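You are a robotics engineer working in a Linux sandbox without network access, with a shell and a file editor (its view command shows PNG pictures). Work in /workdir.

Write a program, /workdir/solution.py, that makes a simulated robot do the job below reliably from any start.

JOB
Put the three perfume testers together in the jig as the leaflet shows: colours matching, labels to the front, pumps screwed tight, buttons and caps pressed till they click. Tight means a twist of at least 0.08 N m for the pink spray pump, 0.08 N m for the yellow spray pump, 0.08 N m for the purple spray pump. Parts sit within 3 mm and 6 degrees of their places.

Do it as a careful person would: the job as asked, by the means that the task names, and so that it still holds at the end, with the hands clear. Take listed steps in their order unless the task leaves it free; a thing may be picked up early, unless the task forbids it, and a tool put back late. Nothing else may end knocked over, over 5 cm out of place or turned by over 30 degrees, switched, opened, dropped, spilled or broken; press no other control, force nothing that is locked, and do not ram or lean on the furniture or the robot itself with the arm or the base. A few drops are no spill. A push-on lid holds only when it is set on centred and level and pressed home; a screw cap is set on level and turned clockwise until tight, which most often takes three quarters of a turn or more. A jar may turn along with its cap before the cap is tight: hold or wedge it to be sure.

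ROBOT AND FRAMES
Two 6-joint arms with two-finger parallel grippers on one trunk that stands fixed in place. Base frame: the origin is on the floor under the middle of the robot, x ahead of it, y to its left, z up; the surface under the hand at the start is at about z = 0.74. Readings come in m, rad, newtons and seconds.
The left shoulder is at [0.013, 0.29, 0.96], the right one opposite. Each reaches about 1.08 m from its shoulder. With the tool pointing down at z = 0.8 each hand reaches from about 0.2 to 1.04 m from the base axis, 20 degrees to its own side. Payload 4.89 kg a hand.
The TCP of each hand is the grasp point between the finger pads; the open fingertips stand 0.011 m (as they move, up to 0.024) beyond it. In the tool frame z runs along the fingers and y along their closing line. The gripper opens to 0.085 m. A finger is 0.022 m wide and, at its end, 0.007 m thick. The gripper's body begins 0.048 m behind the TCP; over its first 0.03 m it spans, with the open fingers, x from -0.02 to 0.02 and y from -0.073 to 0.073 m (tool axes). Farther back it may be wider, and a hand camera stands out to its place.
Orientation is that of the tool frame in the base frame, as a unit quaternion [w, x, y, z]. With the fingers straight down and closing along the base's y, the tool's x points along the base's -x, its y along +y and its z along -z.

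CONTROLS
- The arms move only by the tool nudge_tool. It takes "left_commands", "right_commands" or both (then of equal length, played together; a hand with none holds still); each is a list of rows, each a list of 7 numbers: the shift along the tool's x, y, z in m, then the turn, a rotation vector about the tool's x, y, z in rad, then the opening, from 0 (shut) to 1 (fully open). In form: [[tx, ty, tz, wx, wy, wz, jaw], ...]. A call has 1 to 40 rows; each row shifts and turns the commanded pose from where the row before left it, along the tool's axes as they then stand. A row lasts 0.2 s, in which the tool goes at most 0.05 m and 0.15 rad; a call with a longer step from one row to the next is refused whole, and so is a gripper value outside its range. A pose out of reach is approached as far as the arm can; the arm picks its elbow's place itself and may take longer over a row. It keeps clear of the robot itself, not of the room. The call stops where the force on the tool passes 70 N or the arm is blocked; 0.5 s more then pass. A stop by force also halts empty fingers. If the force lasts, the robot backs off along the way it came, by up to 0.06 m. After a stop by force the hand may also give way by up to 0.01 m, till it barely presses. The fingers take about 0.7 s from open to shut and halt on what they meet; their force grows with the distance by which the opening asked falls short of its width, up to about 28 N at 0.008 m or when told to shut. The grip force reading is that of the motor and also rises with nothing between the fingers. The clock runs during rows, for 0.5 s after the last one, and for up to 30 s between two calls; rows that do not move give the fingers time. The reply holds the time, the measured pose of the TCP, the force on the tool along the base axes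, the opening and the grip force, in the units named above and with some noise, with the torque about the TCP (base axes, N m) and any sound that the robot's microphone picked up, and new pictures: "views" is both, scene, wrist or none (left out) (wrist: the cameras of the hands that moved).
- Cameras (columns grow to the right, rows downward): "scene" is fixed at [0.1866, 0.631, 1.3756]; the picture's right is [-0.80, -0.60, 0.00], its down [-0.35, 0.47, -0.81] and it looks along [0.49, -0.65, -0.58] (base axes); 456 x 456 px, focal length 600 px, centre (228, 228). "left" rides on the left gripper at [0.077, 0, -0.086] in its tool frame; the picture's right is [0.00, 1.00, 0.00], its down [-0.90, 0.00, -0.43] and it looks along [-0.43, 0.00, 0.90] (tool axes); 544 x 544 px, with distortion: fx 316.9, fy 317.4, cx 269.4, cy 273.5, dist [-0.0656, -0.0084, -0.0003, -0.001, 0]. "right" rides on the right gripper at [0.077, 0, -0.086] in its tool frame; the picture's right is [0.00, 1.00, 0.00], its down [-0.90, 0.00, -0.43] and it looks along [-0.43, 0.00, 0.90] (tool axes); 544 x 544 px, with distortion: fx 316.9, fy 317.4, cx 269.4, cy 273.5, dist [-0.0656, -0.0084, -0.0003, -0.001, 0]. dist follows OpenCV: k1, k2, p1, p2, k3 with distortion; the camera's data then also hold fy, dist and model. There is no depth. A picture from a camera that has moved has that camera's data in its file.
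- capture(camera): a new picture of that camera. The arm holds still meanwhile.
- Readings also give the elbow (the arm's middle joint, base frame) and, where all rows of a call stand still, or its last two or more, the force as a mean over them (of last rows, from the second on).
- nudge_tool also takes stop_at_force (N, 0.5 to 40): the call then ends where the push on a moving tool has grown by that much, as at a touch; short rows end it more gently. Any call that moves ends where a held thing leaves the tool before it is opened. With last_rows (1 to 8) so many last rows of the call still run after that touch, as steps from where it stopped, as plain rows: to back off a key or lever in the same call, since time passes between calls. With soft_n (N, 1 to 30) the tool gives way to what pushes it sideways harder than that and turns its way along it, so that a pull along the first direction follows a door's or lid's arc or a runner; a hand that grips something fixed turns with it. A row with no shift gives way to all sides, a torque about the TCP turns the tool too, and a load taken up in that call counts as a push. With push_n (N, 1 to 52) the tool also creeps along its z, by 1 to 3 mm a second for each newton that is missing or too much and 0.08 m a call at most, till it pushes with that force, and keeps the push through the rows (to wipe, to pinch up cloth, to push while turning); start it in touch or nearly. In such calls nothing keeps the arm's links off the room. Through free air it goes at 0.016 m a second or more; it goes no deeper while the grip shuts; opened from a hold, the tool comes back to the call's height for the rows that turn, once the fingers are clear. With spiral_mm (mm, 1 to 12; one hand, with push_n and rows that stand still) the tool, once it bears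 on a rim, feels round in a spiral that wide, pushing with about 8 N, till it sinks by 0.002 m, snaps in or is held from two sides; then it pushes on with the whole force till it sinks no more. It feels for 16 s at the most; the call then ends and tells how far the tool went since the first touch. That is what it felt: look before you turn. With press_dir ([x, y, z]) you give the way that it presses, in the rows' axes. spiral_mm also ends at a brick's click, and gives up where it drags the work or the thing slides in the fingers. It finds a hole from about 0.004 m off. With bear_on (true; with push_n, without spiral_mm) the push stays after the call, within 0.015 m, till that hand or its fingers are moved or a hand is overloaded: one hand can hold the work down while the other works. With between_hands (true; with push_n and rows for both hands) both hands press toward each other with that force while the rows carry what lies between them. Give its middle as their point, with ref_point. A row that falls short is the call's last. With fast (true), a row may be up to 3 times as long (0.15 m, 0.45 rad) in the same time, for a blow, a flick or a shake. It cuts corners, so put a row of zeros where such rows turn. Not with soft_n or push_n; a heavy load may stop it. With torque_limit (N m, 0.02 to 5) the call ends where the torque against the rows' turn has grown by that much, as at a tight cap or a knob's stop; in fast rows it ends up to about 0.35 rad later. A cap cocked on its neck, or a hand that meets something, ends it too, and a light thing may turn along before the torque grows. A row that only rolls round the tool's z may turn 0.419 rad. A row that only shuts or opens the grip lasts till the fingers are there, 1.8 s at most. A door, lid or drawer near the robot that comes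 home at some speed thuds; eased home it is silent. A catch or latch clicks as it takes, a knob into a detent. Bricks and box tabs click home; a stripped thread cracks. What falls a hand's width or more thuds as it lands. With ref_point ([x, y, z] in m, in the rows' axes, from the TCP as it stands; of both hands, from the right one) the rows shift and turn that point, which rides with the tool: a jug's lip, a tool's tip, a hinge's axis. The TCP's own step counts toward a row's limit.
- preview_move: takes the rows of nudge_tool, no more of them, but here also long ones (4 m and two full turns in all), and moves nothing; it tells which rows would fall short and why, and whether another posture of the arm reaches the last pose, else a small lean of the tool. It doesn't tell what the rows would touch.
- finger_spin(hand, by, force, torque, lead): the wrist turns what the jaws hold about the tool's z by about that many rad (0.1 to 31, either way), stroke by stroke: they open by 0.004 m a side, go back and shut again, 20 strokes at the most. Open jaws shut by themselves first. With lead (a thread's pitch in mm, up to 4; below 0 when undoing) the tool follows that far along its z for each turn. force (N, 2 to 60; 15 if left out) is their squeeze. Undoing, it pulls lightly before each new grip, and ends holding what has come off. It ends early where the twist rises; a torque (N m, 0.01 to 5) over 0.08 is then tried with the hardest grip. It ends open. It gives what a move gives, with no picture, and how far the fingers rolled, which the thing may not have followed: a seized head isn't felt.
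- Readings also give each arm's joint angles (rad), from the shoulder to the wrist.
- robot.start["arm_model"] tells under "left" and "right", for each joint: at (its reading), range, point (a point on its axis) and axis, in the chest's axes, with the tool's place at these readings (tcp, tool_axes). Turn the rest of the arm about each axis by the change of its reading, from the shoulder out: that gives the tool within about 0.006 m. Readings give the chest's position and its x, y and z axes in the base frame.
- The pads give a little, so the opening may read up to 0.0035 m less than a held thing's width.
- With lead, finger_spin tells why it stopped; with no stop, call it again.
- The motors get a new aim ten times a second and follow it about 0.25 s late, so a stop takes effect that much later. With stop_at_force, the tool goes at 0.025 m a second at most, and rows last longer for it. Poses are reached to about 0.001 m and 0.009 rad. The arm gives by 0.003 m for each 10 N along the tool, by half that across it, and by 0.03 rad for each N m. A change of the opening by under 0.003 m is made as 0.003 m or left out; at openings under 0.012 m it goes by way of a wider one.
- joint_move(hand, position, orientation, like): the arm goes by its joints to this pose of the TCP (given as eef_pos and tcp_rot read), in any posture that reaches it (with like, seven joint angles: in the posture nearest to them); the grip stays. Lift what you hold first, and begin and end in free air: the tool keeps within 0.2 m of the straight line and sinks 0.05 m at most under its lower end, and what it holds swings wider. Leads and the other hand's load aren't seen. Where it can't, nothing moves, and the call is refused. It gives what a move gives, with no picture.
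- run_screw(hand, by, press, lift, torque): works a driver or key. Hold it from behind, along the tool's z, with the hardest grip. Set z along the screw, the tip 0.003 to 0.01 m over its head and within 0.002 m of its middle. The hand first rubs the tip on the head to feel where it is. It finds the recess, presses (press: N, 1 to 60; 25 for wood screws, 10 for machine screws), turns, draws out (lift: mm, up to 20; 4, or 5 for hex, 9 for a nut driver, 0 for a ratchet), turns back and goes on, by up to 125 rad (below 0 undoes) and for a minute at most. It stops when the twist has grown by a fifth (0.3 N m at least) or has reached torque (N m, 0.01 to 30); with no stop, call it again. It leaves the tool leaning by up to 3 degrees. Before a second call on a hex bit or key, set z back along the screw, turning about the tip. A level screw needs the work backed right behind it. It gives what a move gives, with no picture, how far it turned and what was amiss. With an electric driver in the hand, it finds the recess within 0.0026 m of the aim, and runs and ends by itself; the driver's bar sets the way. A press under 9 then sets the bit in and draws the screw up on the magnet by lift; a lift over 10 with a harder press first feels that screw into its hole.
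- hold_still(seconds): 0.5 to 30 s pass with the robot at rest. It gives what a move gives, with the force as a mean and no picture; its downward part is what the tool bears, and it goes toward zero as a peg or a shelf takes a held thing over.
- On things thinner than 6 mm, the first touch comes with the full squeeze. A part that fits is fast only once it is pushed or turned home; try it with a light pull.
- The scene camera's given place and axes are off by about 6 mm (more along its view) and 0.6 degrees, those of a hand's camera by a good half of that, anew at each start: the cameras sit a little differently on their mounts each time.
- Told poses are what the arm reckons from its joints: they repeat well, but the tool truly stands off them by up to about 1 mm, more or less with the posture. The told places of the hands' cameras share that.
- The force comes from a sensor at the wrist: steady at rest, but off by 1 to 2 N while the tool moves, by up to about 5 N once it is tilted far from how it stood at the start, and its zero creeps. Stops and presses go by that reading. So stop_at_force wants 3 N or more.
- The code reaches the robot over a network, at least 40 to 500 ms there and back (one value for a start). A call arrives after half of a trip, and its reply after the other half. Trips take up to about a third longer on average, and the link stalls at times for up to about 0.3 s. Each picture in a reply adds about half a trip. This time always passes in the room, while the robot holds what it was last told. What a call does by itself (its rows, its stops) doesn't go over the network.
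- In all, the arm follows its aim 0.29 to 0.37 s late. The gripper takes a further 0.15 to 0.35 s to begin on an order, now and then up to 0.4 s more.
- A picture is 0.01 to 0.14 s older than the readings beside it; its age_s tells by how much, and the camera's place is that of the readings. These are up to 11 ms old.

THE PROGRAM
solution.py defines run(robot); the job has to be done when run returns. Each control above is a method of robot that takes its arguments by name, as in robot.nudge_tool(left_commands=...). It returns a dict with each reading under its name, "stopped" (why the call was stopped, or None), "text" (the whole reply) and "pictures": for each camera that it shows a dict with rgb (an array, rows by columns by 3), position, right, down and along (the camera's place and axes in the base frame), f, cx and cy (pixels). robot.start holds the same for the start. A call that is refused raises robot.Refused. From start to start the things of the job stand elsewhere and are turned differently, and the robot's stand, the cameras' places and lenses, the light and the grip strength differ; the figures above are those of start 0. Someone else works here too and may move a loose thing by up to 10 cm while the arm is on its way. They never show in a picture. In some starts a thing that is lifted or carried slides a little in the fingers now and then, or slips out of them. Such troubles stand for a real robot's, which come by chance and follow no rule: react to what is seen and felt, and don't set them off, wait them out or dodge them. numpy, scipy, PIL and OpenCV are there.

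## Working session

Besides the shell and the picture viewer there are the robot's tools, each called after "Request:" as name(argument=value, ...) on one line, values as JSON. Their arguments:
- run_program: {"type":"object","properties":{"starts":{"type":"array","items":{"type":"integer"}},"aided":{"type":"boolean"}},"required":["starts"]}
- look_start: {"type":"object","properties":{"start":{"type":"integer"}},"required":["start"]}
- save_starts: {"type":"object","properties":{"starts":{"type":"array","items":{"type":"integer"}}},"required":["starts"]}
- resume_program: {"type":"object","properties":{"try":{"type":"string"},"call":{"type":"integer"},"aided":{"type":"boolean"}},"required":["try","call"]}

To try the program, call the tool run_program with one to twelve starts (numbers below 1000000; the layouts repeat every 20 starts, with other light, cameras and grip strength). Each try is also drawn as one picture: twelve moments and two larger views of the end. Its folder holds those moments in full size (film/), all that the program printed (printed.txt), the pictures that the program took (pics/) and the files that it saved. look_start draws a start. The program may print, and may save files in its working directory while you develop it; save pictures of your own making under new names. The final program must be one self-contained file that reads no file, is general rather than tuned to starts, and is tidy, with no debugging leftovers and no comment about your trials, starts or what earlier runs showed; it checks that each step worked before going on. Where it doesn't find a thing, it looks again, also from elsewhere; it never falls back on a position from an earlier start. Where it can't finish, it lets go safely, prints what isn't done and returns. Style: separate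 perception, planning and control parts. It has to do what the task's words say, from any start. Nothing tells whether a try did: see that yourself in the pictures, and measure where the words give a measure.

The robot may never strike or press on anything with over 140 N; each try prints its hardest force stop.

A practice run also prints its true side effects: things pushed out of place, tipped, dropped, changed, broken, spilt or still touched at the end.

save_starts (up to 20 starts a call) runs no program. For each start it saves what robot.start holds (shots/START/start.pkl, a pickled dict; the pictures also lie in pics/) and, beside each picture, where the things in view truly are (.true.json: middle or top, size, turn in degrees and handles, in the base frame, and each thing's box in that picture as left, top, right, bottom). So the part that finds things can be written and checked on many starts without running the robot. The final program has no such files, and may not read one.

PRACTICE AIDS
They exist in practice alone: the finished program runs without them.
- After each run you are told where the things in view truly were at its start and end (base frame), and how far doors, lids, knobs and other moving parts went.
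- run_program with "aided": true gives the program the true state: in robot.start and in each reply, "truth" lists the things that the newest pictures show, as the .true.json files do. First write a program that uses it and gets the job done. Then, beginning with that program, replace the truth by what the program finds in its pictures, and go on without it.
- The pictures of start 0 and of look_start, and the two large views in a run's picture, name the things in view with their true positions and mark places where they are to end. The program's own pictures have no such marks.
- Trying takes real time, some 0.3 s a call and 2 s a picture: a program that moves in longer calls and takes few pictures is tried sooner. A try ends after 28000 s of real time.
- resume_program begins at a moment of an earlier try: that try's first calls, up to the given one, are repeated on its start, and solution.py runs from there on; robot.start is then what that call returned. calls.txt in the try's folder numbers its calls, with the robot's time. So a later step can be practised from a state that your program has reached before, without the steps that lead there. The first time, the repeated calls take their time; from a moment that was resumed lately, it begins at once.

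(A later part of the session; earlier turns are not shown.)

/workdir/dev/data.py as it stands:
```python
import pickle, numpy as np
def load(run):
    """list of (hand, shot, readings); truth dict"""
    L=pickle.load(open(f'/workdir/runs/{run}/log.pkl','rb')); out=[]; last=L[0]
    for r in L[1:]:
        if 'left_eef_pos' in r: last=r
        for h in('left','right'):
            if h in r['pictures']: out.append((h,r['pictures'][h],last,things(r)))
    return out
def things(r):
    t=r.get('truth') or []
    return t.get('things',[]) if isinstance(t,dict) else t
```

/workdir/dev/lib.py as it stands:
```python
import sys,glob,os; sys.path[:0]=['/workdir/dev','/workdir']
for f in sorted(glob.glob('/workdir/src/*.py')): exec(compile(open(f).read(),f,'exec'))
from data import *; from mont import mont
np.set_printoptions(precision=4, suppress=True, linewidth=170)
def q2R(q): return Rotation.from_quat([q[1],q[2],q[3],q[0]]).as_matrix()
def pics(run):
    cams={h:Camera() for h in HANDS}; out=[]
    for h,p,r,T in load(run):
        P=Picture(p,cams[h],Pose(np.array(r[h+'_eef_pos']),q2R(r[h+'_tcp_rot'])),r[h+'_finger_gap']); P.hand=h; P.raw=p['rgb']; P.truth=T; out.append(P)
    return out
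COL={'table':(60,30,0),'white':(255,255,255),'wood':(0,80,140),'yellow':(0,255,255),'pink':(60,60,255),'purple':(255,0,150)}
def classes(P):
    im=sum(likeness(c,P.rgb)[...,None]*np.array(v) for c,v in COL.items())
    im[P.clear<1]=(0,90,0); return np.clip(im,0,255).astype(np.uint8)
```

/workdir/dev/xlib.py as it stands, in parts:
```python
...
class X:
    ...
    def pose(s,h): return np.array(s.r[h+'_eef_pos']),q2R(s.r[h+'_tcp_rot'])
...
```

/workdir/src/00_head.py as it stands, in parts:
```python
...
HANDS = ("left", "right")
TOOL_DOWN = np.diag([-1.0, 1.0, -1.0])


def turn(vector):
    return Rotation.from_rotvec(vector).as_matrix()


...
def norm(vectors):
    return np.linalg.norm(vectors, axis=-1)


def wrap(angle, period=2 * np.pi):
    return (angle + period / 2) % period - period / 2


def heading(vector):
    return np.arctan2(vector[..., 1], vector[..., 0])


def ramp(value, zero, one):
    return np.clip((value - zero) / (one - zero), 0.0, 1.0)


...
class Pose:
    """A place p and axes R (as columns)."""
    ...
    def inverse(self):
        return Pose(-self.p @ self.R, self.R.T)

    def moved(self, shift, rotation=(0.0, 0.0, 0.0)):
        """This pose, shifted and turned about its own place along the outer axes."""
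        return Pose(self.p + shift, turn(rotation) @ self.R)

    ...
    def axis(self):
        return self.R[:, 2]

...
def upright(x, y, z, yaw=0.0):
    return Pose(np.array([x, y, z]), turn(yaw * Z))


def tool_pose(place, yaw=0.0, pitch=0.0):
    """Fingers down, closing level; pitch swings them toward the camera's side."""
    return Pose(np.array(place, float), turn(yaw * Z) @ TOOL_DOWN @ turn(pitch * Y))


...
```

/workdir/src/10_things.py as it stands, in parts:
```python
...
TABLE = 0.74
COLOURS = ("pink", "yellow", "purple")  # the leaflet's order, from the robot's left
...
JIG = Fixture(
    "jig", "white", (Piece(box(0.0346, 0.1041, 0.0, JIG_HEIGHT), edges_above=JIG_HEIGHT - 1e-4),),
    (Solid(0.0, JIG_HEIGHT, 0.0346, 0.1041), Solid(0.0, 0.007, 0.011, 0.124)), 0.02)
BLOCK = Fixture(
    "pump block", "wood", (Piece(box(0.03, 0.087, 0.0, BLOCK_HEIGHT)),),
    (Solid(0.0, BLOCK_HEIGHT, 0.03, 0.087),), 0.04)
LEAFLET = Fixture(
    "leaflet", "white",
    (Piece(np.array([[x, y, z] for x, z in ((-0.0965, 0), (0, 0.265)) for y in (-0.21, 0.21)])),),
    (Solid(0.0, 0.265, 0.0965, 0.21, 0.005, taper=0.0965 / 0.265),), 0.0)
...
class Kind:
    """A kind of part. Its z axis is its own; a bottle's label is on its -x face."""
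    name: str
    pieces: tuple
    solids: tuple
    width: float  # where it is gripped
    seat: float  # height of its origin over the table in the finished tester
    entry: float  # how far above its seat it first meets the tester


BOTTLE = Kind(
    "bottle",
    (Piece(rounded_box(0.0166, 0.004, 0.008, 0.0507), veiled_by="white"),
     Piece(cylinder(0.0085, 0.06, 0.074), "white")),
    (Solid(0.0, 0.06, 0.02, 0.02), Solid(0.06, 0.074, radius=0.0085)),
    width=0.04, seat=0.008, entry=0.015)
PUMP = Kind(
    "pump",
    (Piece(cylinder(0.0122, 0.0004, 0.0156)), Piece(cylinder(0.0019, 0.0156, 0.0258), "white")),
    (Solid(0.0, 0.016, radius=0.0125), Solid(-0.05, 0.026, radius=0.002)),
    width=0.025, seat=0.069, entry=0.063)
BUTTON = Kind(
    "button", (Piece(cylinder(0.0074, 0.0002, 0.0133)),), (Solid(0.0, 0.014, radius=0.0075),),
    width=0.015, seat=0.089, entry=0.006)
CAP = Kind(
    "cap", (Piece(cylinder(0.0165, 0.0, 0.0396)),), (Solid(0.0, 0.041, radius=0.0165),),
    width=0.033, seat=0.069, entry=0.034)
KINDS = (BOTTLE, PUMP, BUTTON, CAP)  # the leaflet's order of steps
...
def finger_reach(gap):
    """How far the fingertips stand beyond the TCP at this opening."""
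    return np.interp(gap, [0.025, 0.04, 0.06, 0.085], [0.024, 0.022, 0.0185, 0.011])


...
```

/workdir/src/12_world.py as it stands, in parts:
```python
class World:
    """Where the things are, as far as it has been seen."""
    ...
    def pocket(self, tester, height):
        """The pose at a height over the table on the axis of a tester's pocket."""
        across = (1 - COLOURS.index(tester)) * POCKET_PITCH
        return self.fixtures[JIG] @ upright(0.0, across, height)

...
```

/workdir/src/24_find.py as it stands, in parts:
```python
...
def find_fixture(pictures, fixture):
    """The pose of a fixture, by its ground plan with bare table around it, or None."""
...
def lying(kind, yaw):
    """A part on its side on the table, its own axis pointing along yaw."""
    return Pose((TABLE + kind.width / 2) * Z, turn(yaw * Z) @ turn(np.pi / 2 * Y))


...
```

```bash
cd /workdir; python3 - <<'E'
s=open('/workdir/src/10_things.py').read()
s=s.replace('''    width: float  # where it is gripped
''','''    width: float
    grip: float  # where on its axis the pads take it
    depth: float  # how far below that the pads end
''')
s=s.replace("width=0.04, seat","width=0.04, grip=0.045, depth=0.015, seat").replace("width=0.025, seat","width=0.025, grip=0.009, depth=0.0065, seat").replace("width=0.015, seat","width=0.015, grip=0.008, depth=0.0055, seat").replace("width=0.033, seat","width=0.033, grip=0.026, depth=0.012, seat")
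open('/workdir/src/10_things.py','w').write(s)
s=open('/workdir/src/00_head.py').read()
a=s.index('def tool_pose'); b=s.index('def box')
s=s[:a]+'''def tool_axes(yaw, pitch):
    """Fingers down and closing level; pitch swings them toward the camera's side."""
    yaw, pitch = np.broadcast_arrays(yaw, pitch)
    ahead = np.stack([np.cos(yaw), np.sin(yaw), 0 * yaw], -1)
    c, s = np.cos(pitch)[..., None], np.sin(pitch)[..., None]
    return np.stack([s * Z - c * ahead, np.cross(Z, ahead), -s * ahead - c * Z], -1)


def tool_pose(stance):
    """A stance is the TCP's x, y and z, then the tool's yaw and pitch."""
    return Pose(np.array(stance[:3], float), tool_axes(stance[3], stance[4]))


def raised(stance, height):
    return stance + np.array([0, 0, height, 0, 0])


'''+s[b:]
s=s.replace('TOOL_DOWN = np.diag([-1.0, 1.0, -1.0])\n','')
open('/workdir/src/00_head.py','w').write(s)
E
cat > src/30_plan.py <<'E'
# ---------------------------------------------------------------------------
# Planning
# ---------------------------------------------------------------------------

SIDE = {"left": 1.0, "right": -1.0}
ARM_BASE = np.array([0.06, 0.42, 0.96])  # the left arm's; the right one's is opposite
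UPPER_ARM, FOREARM, WRIST_ASIDE, WRIST_LINK, HAND_LENGTH = 0.425, 0.392, 0.134, 0.1, 0.242
MAX_STRETCH, MAX_ROLL = 0.803, 2.95
CAMERA_MOUNT = np.array([0.077, 0.0, -0.086])
OPEN = 0.085
HOVER = 0.05  # height over a grasp from which the part is looked at
SIGHTING = 0.04  # height over the first touch from which the tester is looked at
YAWS = np.arange(-12, 12) * np.pi / 12


def bearing(hand, wrist):
    """The heading of the plane in which the arm bends to put its wrist there."""
    offset = wrist - ARM_BASE * (1, SIDE[hand], 1)
    return heading(offset) + np.arcsin(np.clip(SIDE[hand] * WRIST_ASIDE / norm(offset[..., :2]), -1, 1))


def unwound(hand, stances):
    """The same stances, with their yaws within the wrist's one turn."""
    stances = np.array(stances, float)
    wrist = stances[..., :3] - HAND_LENGTH * tool_axes(stances[..., 3], stances[..., 4])[..., 2]
    plane = bearing(hand, wrist)
    stances[..., 3] = plane + wrap(stances[..., 3] - plane)
    return stances


def posture(hand, stances):
    """Whether the arm reaches the stances, how far it stretches, and points of its links."""
    axes = tool_axes(stances[..., 3], stances[..., 4])
    wrist = stances[..., :3] - HAND_LENGTH * axes[..., 2]
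    plane = bearing(hand, wrist)
    normal = np.stack([-np.sin(plane), np.cos(plane), 0 * plane], -1)
    link = np.cross(axes[..., 2], normal)
    link /= norm(link)[..., None]
    roll = np.arctan2((axes[..., 1] * -link).sum(-1), (axes[..., 0] * -link).sum(-1))
    roll += 2 * np.pi * np.round((stances[..., 3] - plane - roll) / (2 * np.pi))
    joint = wrist - WRIST_LINK * link
    span = joint + SIDE[hand] * WRIST_ASIDE * normal - ARM_BASE * (1, SIDE[hand], 1)
    stretch = norm(span)[..., None]
    near = (FOREARM ** 2 - UPPER_ARM ** 2 + stretch ** 2) / (2 * stretch)
    bend = np.sqrt(np.maximum(FOREARM ** 2 - near ** 2, 0))
    forearm = (bend * np.cross(span, normal) - near * span) / stretch
    forearm_end = joint + SIDE[hand] * 0.127 * normal
    points = [wrist, joint, forearm_end] + [forearm_end + share * forearm for share in (0.25, 0.5)]
    reached = (stretch[..., 0] < MAX_STRETCH) & (stretch[..., 0] > 0.22) & (abs(roll) < MAX_ROLL)
    return reached, stretch[..., 0], np.stack(points, -2)


def hand_spheres(gap):
    """Rows of x, y, z and radius in the tool frame: the fingertips', and all the others."""
    tip, face = finger_reach(gap), gap / 2
    tips, rest = [], [(0, 0, -0.1, 0.05), (0, 0, -0.16, 0.068), (0.083, 0, -0.098, 0.036)]
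    for side in (-1, 1):
        tips += [(x, side * (face + 0.004), tip - back, 0.0045)
                 for x in (-0.007, 0, 0.007) for back in (0.004, 0.013, 0.024)]
        rest += [(0, side * (face + 0.007), tip - 0.028, 0.009),
                 (0, side * (face + 0.012), tip - 0.046, 0.013),
                 (0, side * (face + 0.026), tip - 0.056, 0.012),
                 (0, side * 0.05, -0.075, 0.026)]
    return np.array(tips), np.array(rest)


@dataclass
class Grasp:
    hand: str
    stance: np.ndarray
    opening: float
    rest: Pose = None  # where the part has to be set down on its way, if anywhere


class Planner:
    """Chooses grasps, looks and routes that the arms reach and that touch nothing."""

    def __init__(self, world):
        self.world = world

    def clearance(self, hand, stances, gap, without=(), load=None):
        """The least free space round the arm and its load; -1 where it doesn't reach."""
        reached, _, links = posture(hand, stances)
        tips, rest = hand_spheres(gap)
        carried = np.zeros((0, 4)) if load is None else np.c_[load, np.zeros(len(load))]
        spheres = np.r_[tips, rest, carried]
        axes = tool_axes(stances[..., 3], stances[..., 4])
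        points = np.concatenate(
            [stances[..., None, :3] + spheres[:, :3] @ np.swapaxes(axes, -1, -2), links], -2)
        radii = np.r_[spheres[:, 3], np.full(links.shape[-2], 0.075)]
        free = np.full(reached.shape, -1.0)
        points = points[reached]
        over_table = (points[..., 2] - TABLE - radii)[..., len(tips):]
        free[reached] = np.minimum((self.world.distance(points, without) - radii).min(-1),
                                   over_table.min(-1) + 0.003)
        return free

    def effort(self, hand, stances, gap, without, rise):
        """The cost of coming straight down to stances; infinite where that can't be done."""
        column = np.stack([raised(stances, share * rise) for share in (0.0, 0.25, 0.5, 1.0)])
        free = self.clearance(hand, column, gap, without).min(0)
        stretch = posture(hand, stances)[1]
        roll = abs(stances[..., 3] - bearing(hand, stances[..., :3]))
        cost = (2 * ramp(free, 0.014, 0.002) + ramp(stretch, 0.7, MAX_STRETCH) + 0.08 * roll
                + ramp(roll, 2.6, MAX_ROLL) + 1.5 * stances[..., 4] ** 2)
        return np.where(free > 0.002, cost, np.inf)

    def route(self, hand, start, goal, gap, without=(), load=None):
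        """Stances that lead up, across and down from start to goal, or None."""
        levels = (0.0, 0.84, 0.87, 0.9, 0.93, 0.96, 1.0, 1.06)
        paths = []
        for first in sorted({max(start[2], level) for level in levels}):
            for last in sorted({max(goal[2], level) for level in levels}):
                a, b = raised(start, first - start[2]), raised(goal, last - goal[2])
                inward = (a + b) / 2
                inward[[0, 2]] = min(inward[0], 0.6), max(first, last)
                paths += [np.array([start, a, b, goal]), np.array([start, a, inward, b, goal])]
        paths.sort(key=lambda path: norm(np.diff(path[:, :3], axis=0)).sum() + 0.01 * len(path))
        for margin in (0.022, 0.008):
            for path in paths:
                across = np.concatenate([np.linspace(a, b, 20) for a, b in zip(path[1:-2], path[2:-1])])
                if self.clearance(hand, across, gap, without, load).min() > margin:
                    return path[1:]
        return None

    def grasps(self, part, pose):
        """Stances in which the pads close across a part, level and clear of its support."""
        kind = part.kind
        if abs(pose.axis[2]) < 0.7:
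            yaws = heading(pose.axis) + np.array([0, np.pi])
        else:
            yaws = pose.yaw + (YAWS[::6] if kind is BOTTLE else YAWS)
        pitches = (0.0, -0.22, 0.22, -0.44, 0.44, 0.6, 0.7, 0.79, 0.88, 0.97)
        yaw, pitch = np.array([(yaw, pitch) for yaw in yaws for pitch in pitches]).T
        return self.grasp_stances(part, pose, yaw, pitch)

    @staticmethod
    def grasp_stances(part, pose, yaw, pitch):
        kind = part.kind
        grip = pose(kind.grip * Z)
        support = pose.p[2] if pose.axis[2] > 0.7 else TABLE
        toward_corner = np.clip(pitch / 0.7, -1, 1)
        dip = 0.011 * (1 - abs(toward_corner)) * abs(np.sin(pitch))
        depth = np.minimum(kind.depth, grip[2] - support - 0.0025 - dip)
        axes = tool_axes(yaw, pitch)
        pad_end = finger_reach(kind.width) * axes[..., 2] - 0.011 * toward_corner[..., None] * axes[..., 0]
        return np.concatenate([grip - depth[..., None] * Z - pad_end, np.stack([yaw, pitch], -1)], -1)

    @staticmethod
    def stances_for(hand, hold, place, yaws, lean=0.0):
        """Stances that put a held part's origin at a place, leaning it by lean from upright."""
        pitch = wrap(np.arctan2(hold.axis[0], -hold.axis[2]) + lean)
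        yaws = np.atleast_1d(yaws)
        tcp = place - tool_axes(yaws, pitch) @ hold.p
        return unwound(hand, np.c_[tcp, yaws, np.full(len(yaws), pitch)])

    def fitting(self, hand, part, hold, seat):
        """The best stance that puts a held part at its seat, and its cost."""
        yaws = [seat.yaw + np.pi / 2 - heading(np.array([-hold.R[1, 0], hold.R[1, 1]]) * 0 + np.array([hold.R[1, 0], hold.R[1, 1]])) - np.pi / 2] if False else YAWS
        if part.kind is BOTTLE:
            yaws = seat.yaw + heading(hold.R[1]) - np.pi / 2
        stances = self.stances_for(hand, hold, seat.p, yaws)
        tester = tuple(p for p in self.world.parts if p is part or (p.fitted and p.tester == part.tester))
        cost = self.effort(hand, stances, part.kind.width + RELEASE, tester, part.kind.entry + SIGHTING)
        return stances[cost.argmin()], cost.min()

    def pickings(self, part, pose):
        """All the grasps that can be made, with their costs, the cheapest first."""
        without = (part, BLOCK) if part.kind is PUMP and pose.axis[2] > 0.7 else (part,)
        options = []
        for hand in HANDS:
            stances = unwound(hand, self.grasps(part, pose))
            across = ramp(SIDE[hand] * pose.p[1], 0.15, -0.15)
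            for slack, extra in ((0.02, 0.0), (0.009, 1.0)):
                opening = part.kind.width + slack
                costs = self.effort(hand, stances, opening, without, HOVER) + across + extra
                options += [(cost, Grasp(hand, stance, opening))
                            for cost, stance in zip(costs, stances) if np.isfinite(cost)]
        return sorted(options, key=lambda option: option[0])

    def direct_grasp(self, part, pose):
        """The best grasp from which the part can go straight onto its tester, or None."""
        seat, best, least = self.world.pocket(part.tester, part.kind.seat), None, np.inf
        for cost, grasp in self.pickings(part, pose):
            if cost >= least:
                break
            cost += self.fitting(grasp.hand, part, tool_pose(grasp.stance).inverse() @ pose, seat)[1]
            if cost < least:
                best, least = grasp, cost
        return best

    def rests(self, hand, part, hold, near):
        """Stances that set a held part down on free table, with its poses, the best first."""
        spots = np.stack(np.mgrid[0.46:0.8:0.06, -0.36:0.43:0.06, TABLE:TABLE:1j], -1).reshape(-1, 3)
        spots = spots[self.world.distance(spots + 0.015 * Z, (part,)) > 0.07]
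        spots = spots[np.argsort(norm(spots - near) + norm(spots - (0.6, 0.2 * SIDE[hand], TABLE)))[:6]]
        kind, options = part.kind, []
        ways = [] if kind is PUMP else [(0.0, 0.0, 0.0)]
        ways += [] if kind is BOTTLE else [(lean, kind.width / 2, 1.0) for lean in (-np.pi / 2, np.pi / 2)]
        for lean, height, extra in ways:
            stances = np.concatenate(
                [self.stances_for(hand, hold, spot + height * Z, YAWS[::2], lean) for spot in spots])
            costs = self.effort(hand, stances, kind.width + RELEASE, (part,), HOVER)
            options += zip(costs + extra + norm(stances[:, :3] - near), stances)
        options.sort(key=lambda option: option[0])
        return [(stance, tool_pose(stance) @ hold) for cost, stance in options if np.isfinite(cost)]

    def grasp(self, part):
        """A grasp that takes a part to its tester, or else to a better place on the table."""
        direct = self.direct_grasp(part, part.pose)
        if direct:
            return direct
        for _, grasp in self.pickings(part, part.pose)[:12]:
            hold = tool_pose(grasp.stance).inverse() @ part.pose
            for _, rest in self.rests(grasp.hand, part, hold, part.pose.p)[:24]:
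                if self.direct_grasp(part, rest):
                    return replace(grasp, rest=rest)
        return None

    def look(self, point, side, slant, hands=HANDS):
        """A hand and stance whose camera sees a point from a side, at a slant from upright."""
        options = np.array([(side + turned, distance, 2 * abs(turned) + 5 * distance)
                            for turned in (0, -0.3, 0.3, -0.6, 0.6) for distance in (0.24, 0.29, 0.35)])
        sides, distance, cost = options.T
        eyes = point + distance[:, None] * np.c_[
            np.sin(slant) * np.cos(sides), np.sin(slant) * np.sin(sides), np.full(len(sides), np.cos(slant))]
        tcp = eyes - tool_axes(sides + np.pi, 0.0) @ CAMERA_MOUNT
        best = (np.inf, None)
        for hand in hands:
            stances = unwound(hand, np.c_[tcp, sides + np.pi, 0 * sides])
            total = np.where(self.clearance(hand, stances, OPEN) > 0.025,
                             cost + 2 * ramp(SIDE[hand] * point[1], 0.1, -0.2), np.inf)
            if total.min() < best[0]:
                best = (total.min(), (hand, stances[total.argmin()]))
        return best[1]


E
python3 - <<'E'
s=open('/workdir/src/30_plan.py').read()
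a=s.index("        yaws = [seat.yaw + np.pi / 2 - heading(np.array"); b=s.index("        stances = self.stances_for(hand, hold, seat.p, yaws)")
s=s[:a]+"        yaws = seat.yaw + heading(hold.R[1]) - np.pi / 2 if part.kind is BOTTLE else YAWS\n"+s[b:]
s=s.replace("OPEN = 0.085\n","OPEN = 0.085\nRELEASE = 0.012  # how much wider than a part the fingers open to let it go\n")
open('/workdir/src/30_plan.py','w').write(s)
E
cat > dev/t_plan.py <<'E'
exec(open('dev/lib.py').read())
import time,json
cols={'rose':'pink','mimosa':'yellow','violet':'purple','spray':'white'}
def truth_world(T,jig):
    W=World(); W.fixtures[JIG]=jig; bs=iter(COLOURS)
    for t in T:
        n=t['name'].split(); c=np.array(t['centre']); yaw=np.radians(t['yaw']+90)
        if n[-1]=='block': W.fixtures[BLOCK]=upright(c[0],c[1],TABLE,yaw)
        elif n[-1]=='leaflet': W.fixtures[LEAFLET]=upright(c[0],c[1],TABLE,yaw)
        else:
            k={k.name:k for k in KINDS}[n[-1]]; p=W.part(k,next(bs) if k is BUTTON else cols.get(n[0],n[0]))
            if t['tilt']>45:
                po=lying(k,yaw-np.pi/2); p.pose=po.moved(c*[1,1,0]-po.axis*0.0205)
            else: p.pose=upright(c[0],c[1],TABLE+(0.062 if k is PUMP else 0),yaw)
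    return W
if __name__=='__main__':
  # posture check against readings
  for h,p,r,T in load('009_start3')[5:12:2]+load('003_start0')[3:30:4]:
    R=q2R(r[h+'_tcp_rot']); st=unwound(h,np.r_[r[h+'_eef_pos'],heading(R[:,1])-np.pi/2,np.arctan2(R[2,0],-R[2,2])])
    ok,s,pts=posture(h,st); print(h,st.round(2),ok,round(float(s),3),r[h+'_joint angles'][-1],(pts[2]+(pts[4]-pts[2])*2).round(3),r[h+'_elbow'])
  for s in range(1,11):
    P=pics(f'009_start{s}'); S=[p for p in P if p.tool.p[2]>1]
    T={(t['name'],round(t['centre'][0],2)):t for p in S[::-1] for t in p.truth}.values()
    try: W=truth_world(T,find_fixture(S,JIG))
    except StopIteration: continue
    pl=Planner(W); o=[]; t0=time.time()
    for part in W.parts:
        if not part.pose: continue
        g=pl.grasp(part)
        if not g: o.append(f'{part} NONE'); continue
        hold=tool_pose(g.stance).inverse()@part.pose; seat=W.pocket(part.tester,part.kind.seat)
        st,c=pl.fitting(g.hand,part,hold,seat)
        if not g.rest: e=(tool_pose(st)@hold); assert norm(e.p-seat.p)<1e-6 and e.axis[2]>.9999 and (part.kind is not BOTTLE or abs(wrap(e.yaw-seat.yaw))<1e-6)
        o.append(f"{part.kind.name[:3]} {g.hand[0]} {g.stance[3]:.1f},{g.stance[4]:.1f}>{st[3]:.1f},{st[4]:.1f}"+(' N' if g.opening<part.kind.width+.015 else '')+(' REST' if g.rest else ''))
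        part.pose=seat; part.fitted=True
    print(s,f'{time.time()-t0:.0f}s',' | '.join(o))
E
python3 dev/t_plan.py
```

```text
left [ 0.76  0.12  1.04 -0.   -0.  ] True 0.724 0.227 [0.309 0.355 1.299] [0.3088, 0.3549, 1.299]
left [ 0.72  0.02  0.9   0.54 -0.  ] True 0.682 0.909 [0.326 0.308 1.272] [0.3262, 0.3082, 1.2719]
left [0.54 0.37 0.9  0.54 0.  ] True 0.411 0.37 [0.119 0.423 1.381] [0.118, 0.4229, 1.3809]
left [ 0.72  0.26  0.9  -0.1  -0.  ] True 0.592 -0.051 [0.277 0.403 1.325] [0.277, 0.4029, 1.3249]
left [0.64 0.02 0.86 0.   0.  ] True 0.605 0.414 [0.29  0.311 1.301] [0.2899, 0.3122, 1.3007]
left [ 0.58  0.19  0.86 -0.    0.  ] True 0.47 0.176 [0.209 0.387 1.357] [0.2089, 0.387, 1.3571]
left [0.58 0.3  0.83 0.   0.  ] True 0.427 -0.031 [0.208 0.418 1.358] [0.208, 0.4179, 1.358]
right [ 0.76 -0.27  0.86  0.   -0.6 ] True 0.489 0.017 [ 0.3   -0.408  1.311] [0.2992, -0.4079, 1.3112]
1 1s bot l -1.4,0.0>0.0,0.0 | bot l -0.8,0.0>1.6,0.0 | bot l -0.2,-0.2>-1.6,-0.2 | pum r 0.2,0.0>0.5,0.0 | pum r -0.1,0.0>0.3,0.0 | pum r 0.2,0.0>0.3,0.0 | but r 0.3,0.0>0.5,0.0 | but r -0.2,0.0>0.3,0.0 | but r -0.1,0.0>0.3,0.0 | cap l -0.2,0.0>-0.3,0.0 | cap l -1.9,0.8>0.0,-0.8 | cap l -3.1,0.2>-3.1,1.8 REST
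2 1s bot l -1.0,-0.2>-1.6,-0.2 | bot l 0.3,0.0>-1.6,0.0 | bot r -1.2,0.2>1.6,0.2 | pum r -0.4,0.0>0.5,0.0 | pum r -0.2,0.0>0.5,0.0 | pum r 0.1,0.0>0.3,0.0 | but r 0.2,0.0>0.5,0.0 | but r -0.2,0.0>0.5,0.0 | but r -0.0,0.0>0.3,0.0 | cap l -0.1,0.0>-0.3,0.0 | cap l 0.0,0.0>-0.5,0.0 | cap l 0.4,0.0>-0.5,0.0
3 1s bot l 1.2,0.0>-1.6,0.0 | bot r 0.8,0.0>1.6,0.0 | bot l 0.6,0.0>-1.6,0.0 | pum r 0.3,0.0>0.8,0.0 | pum r 0.1,0.0>0.5,0.0 | pum r 0.3,0.0>0.5,0.0 | but r 2.4,0.0>0.8,0.0 | but r 0.4,0.0>0.5,0.0 | but r 0.2,0.0>0.5,0.0 | cap l -0.2,-0.4>0.5,1.1 | cap l -1.2,0.8>0.0,-0.8 | cap l -0.1,-0.4>-1.8,1.1
4 1s bot l 0.7,0.0>-1.6,0.0 | bot l -0.4,-0.4>-1.6,-0.4 | bot r 1.2,0.0>-1.6,0.0 | pum r 0.1,-0.2>0.5,-0.2 | pum r -0.2,-0.2>0.3,-0.2 | pum r 0.1,-0.2>0.3,-0.2 | but r 0.2,-0.2>0.5,-0.2 | but r 0.0,0.0>0.3,0.0 | but r 0.1,0.0>0.3,0.0 | cap l 0.0,0.0>-0.3,0.0 | cap l 0.2,0.0>-0.3,0.0 | cap l 0.0,-0.2>-0.5,-0.2
5 1s bot l -0.1,-0.2>-1.6,-0.2 | bot l 0.4,-0.2>-1.6,-0.2 | bot l 0.0,0.0>-1.6,0.0 | pum r 0.1,-0.2>0.5,-0.2 | pum r 0.1,0.0>0.5,0.0 | pum r 0.4,-0.2>0.3,-0.2 | but l -0.1,0.0>-0.3,0.0 | but r 0.0,0.0>0.5,0.0 | but r 0.3,0.0>0.3,0.0 | cap l 0.0,0.0>-0.3,0.0 | cap l -2.5,0.8>0.0,-0.8 | cap l 0.3,-0.4>-2.4,1.1
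6 1s bot l -1.3,0.0>0.0,0.0 | bot l -1.8,0.0>-1.6,0.0 | bot r -0.6,0.0>-1.6,0.0 | pum r -0.3,0.0>0.5,0.0 | pum r -0.1,0.0>0.3,0.0 | pum r -0.1,0.0>0.3,0.0 | but r 0.2,0.0>0.5,0.0 | but r -0.0,0.0>0.3,0.0 | but r -0.2,0.0>0.3,0.0 | cap l -0.5,0.0>-0.5,0.0 | cap l 1.6,0.8>0.0,-0.8 | cap l -0.3,0.6>-0.0,-1.0 N
7 1s bot l -1.4,0.0>1.6,0.0 | bot l 1.4,0.0>-1.6,0.0 | bot r 0.2,0.0>-1.6,0.0 | pum r 0.0,0.0>0.5,0.0 | pum r -0.0,0.0>0.5,0.0 | pum r 0.3,0.0>0.5,0.0 | but r 0.4,0.0>0.5,0.0 | but r 0.4,0.0>0.5,0.0 | but r 0.2,0.0>0.5,0.0 | cap l 0.8,0.8>-0.3,-0.8 | cap l 2.4,0.8>0.0,-0.8 | cap l 0.3,0.0>-0.5,0.0
8 1s bot l 0.5,0.0>-1.6,0.0 | bot l 0.6,0.0>1.6,0.0 | bot l -0.3,0.0>1.6,0.0 | pum r -0.2,0.0>0.5,0.0 | pum r 0.0,0.0>0.5,0.0 | pum r 0.3,0.0>0.5,0.0 | but r 0.3,0.0>0.5,0.0 | but r 0.2,0.0>0.5,0.0 | but r 0.2,0.0>0.5,0.0 | cap l 0.0,0.0>-0.3,0.0 | cap l 0.2,0.8>-0.0,-0.8 | cap l -0.3,0.0>-0.5,0.0
9 1s bot l -1.7,0.0>1.6,0.0 | bot l -1.9,0.0>-1.6,0.0 | bot r -0.7,0.0>-1.6,0.0 | pum r -0.1,0.0>0.3,0.0 | pum r -0.1,0.0>0.3,0.0 | pum r 0.1,0.0>0.3,0.0 | but r 0.0,0.0>0.3,0.0 | but r 0.1,0.0>0.3,0.0 | but r -0.1,0.0>0.3,0.0 | cap l 1.1,0.8>-0.5,-0.8 | cap l 0.3,0.8>0.0,-0.8 | cap r 0.4,0.0>0.3,0.0
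10 1s bot l 1.7,0.0>-1.6,0.0 | bot l -1.0,0.2>1.6,0.2 | bot l 1.7,0.4>1.6,0.4 | pum r -0.2,-0.2>0.5,-0.2 | pum r -0.2,0.0>0.3,0.0 | pum r 0.1,-0.2>0.3,-0.2 | but r 0.1,-0.2>0.5,-0.2 | but r -0.1,0.0>0.3,0.0 | but r -0.1,0.0>0.3,0.0 | cap l -0.9,0.4>-0.0,-1.1 | cap l -1.7,0.7>-0.0,-0.9 | cap l -2.6,0.8>0.0,-0.8
```

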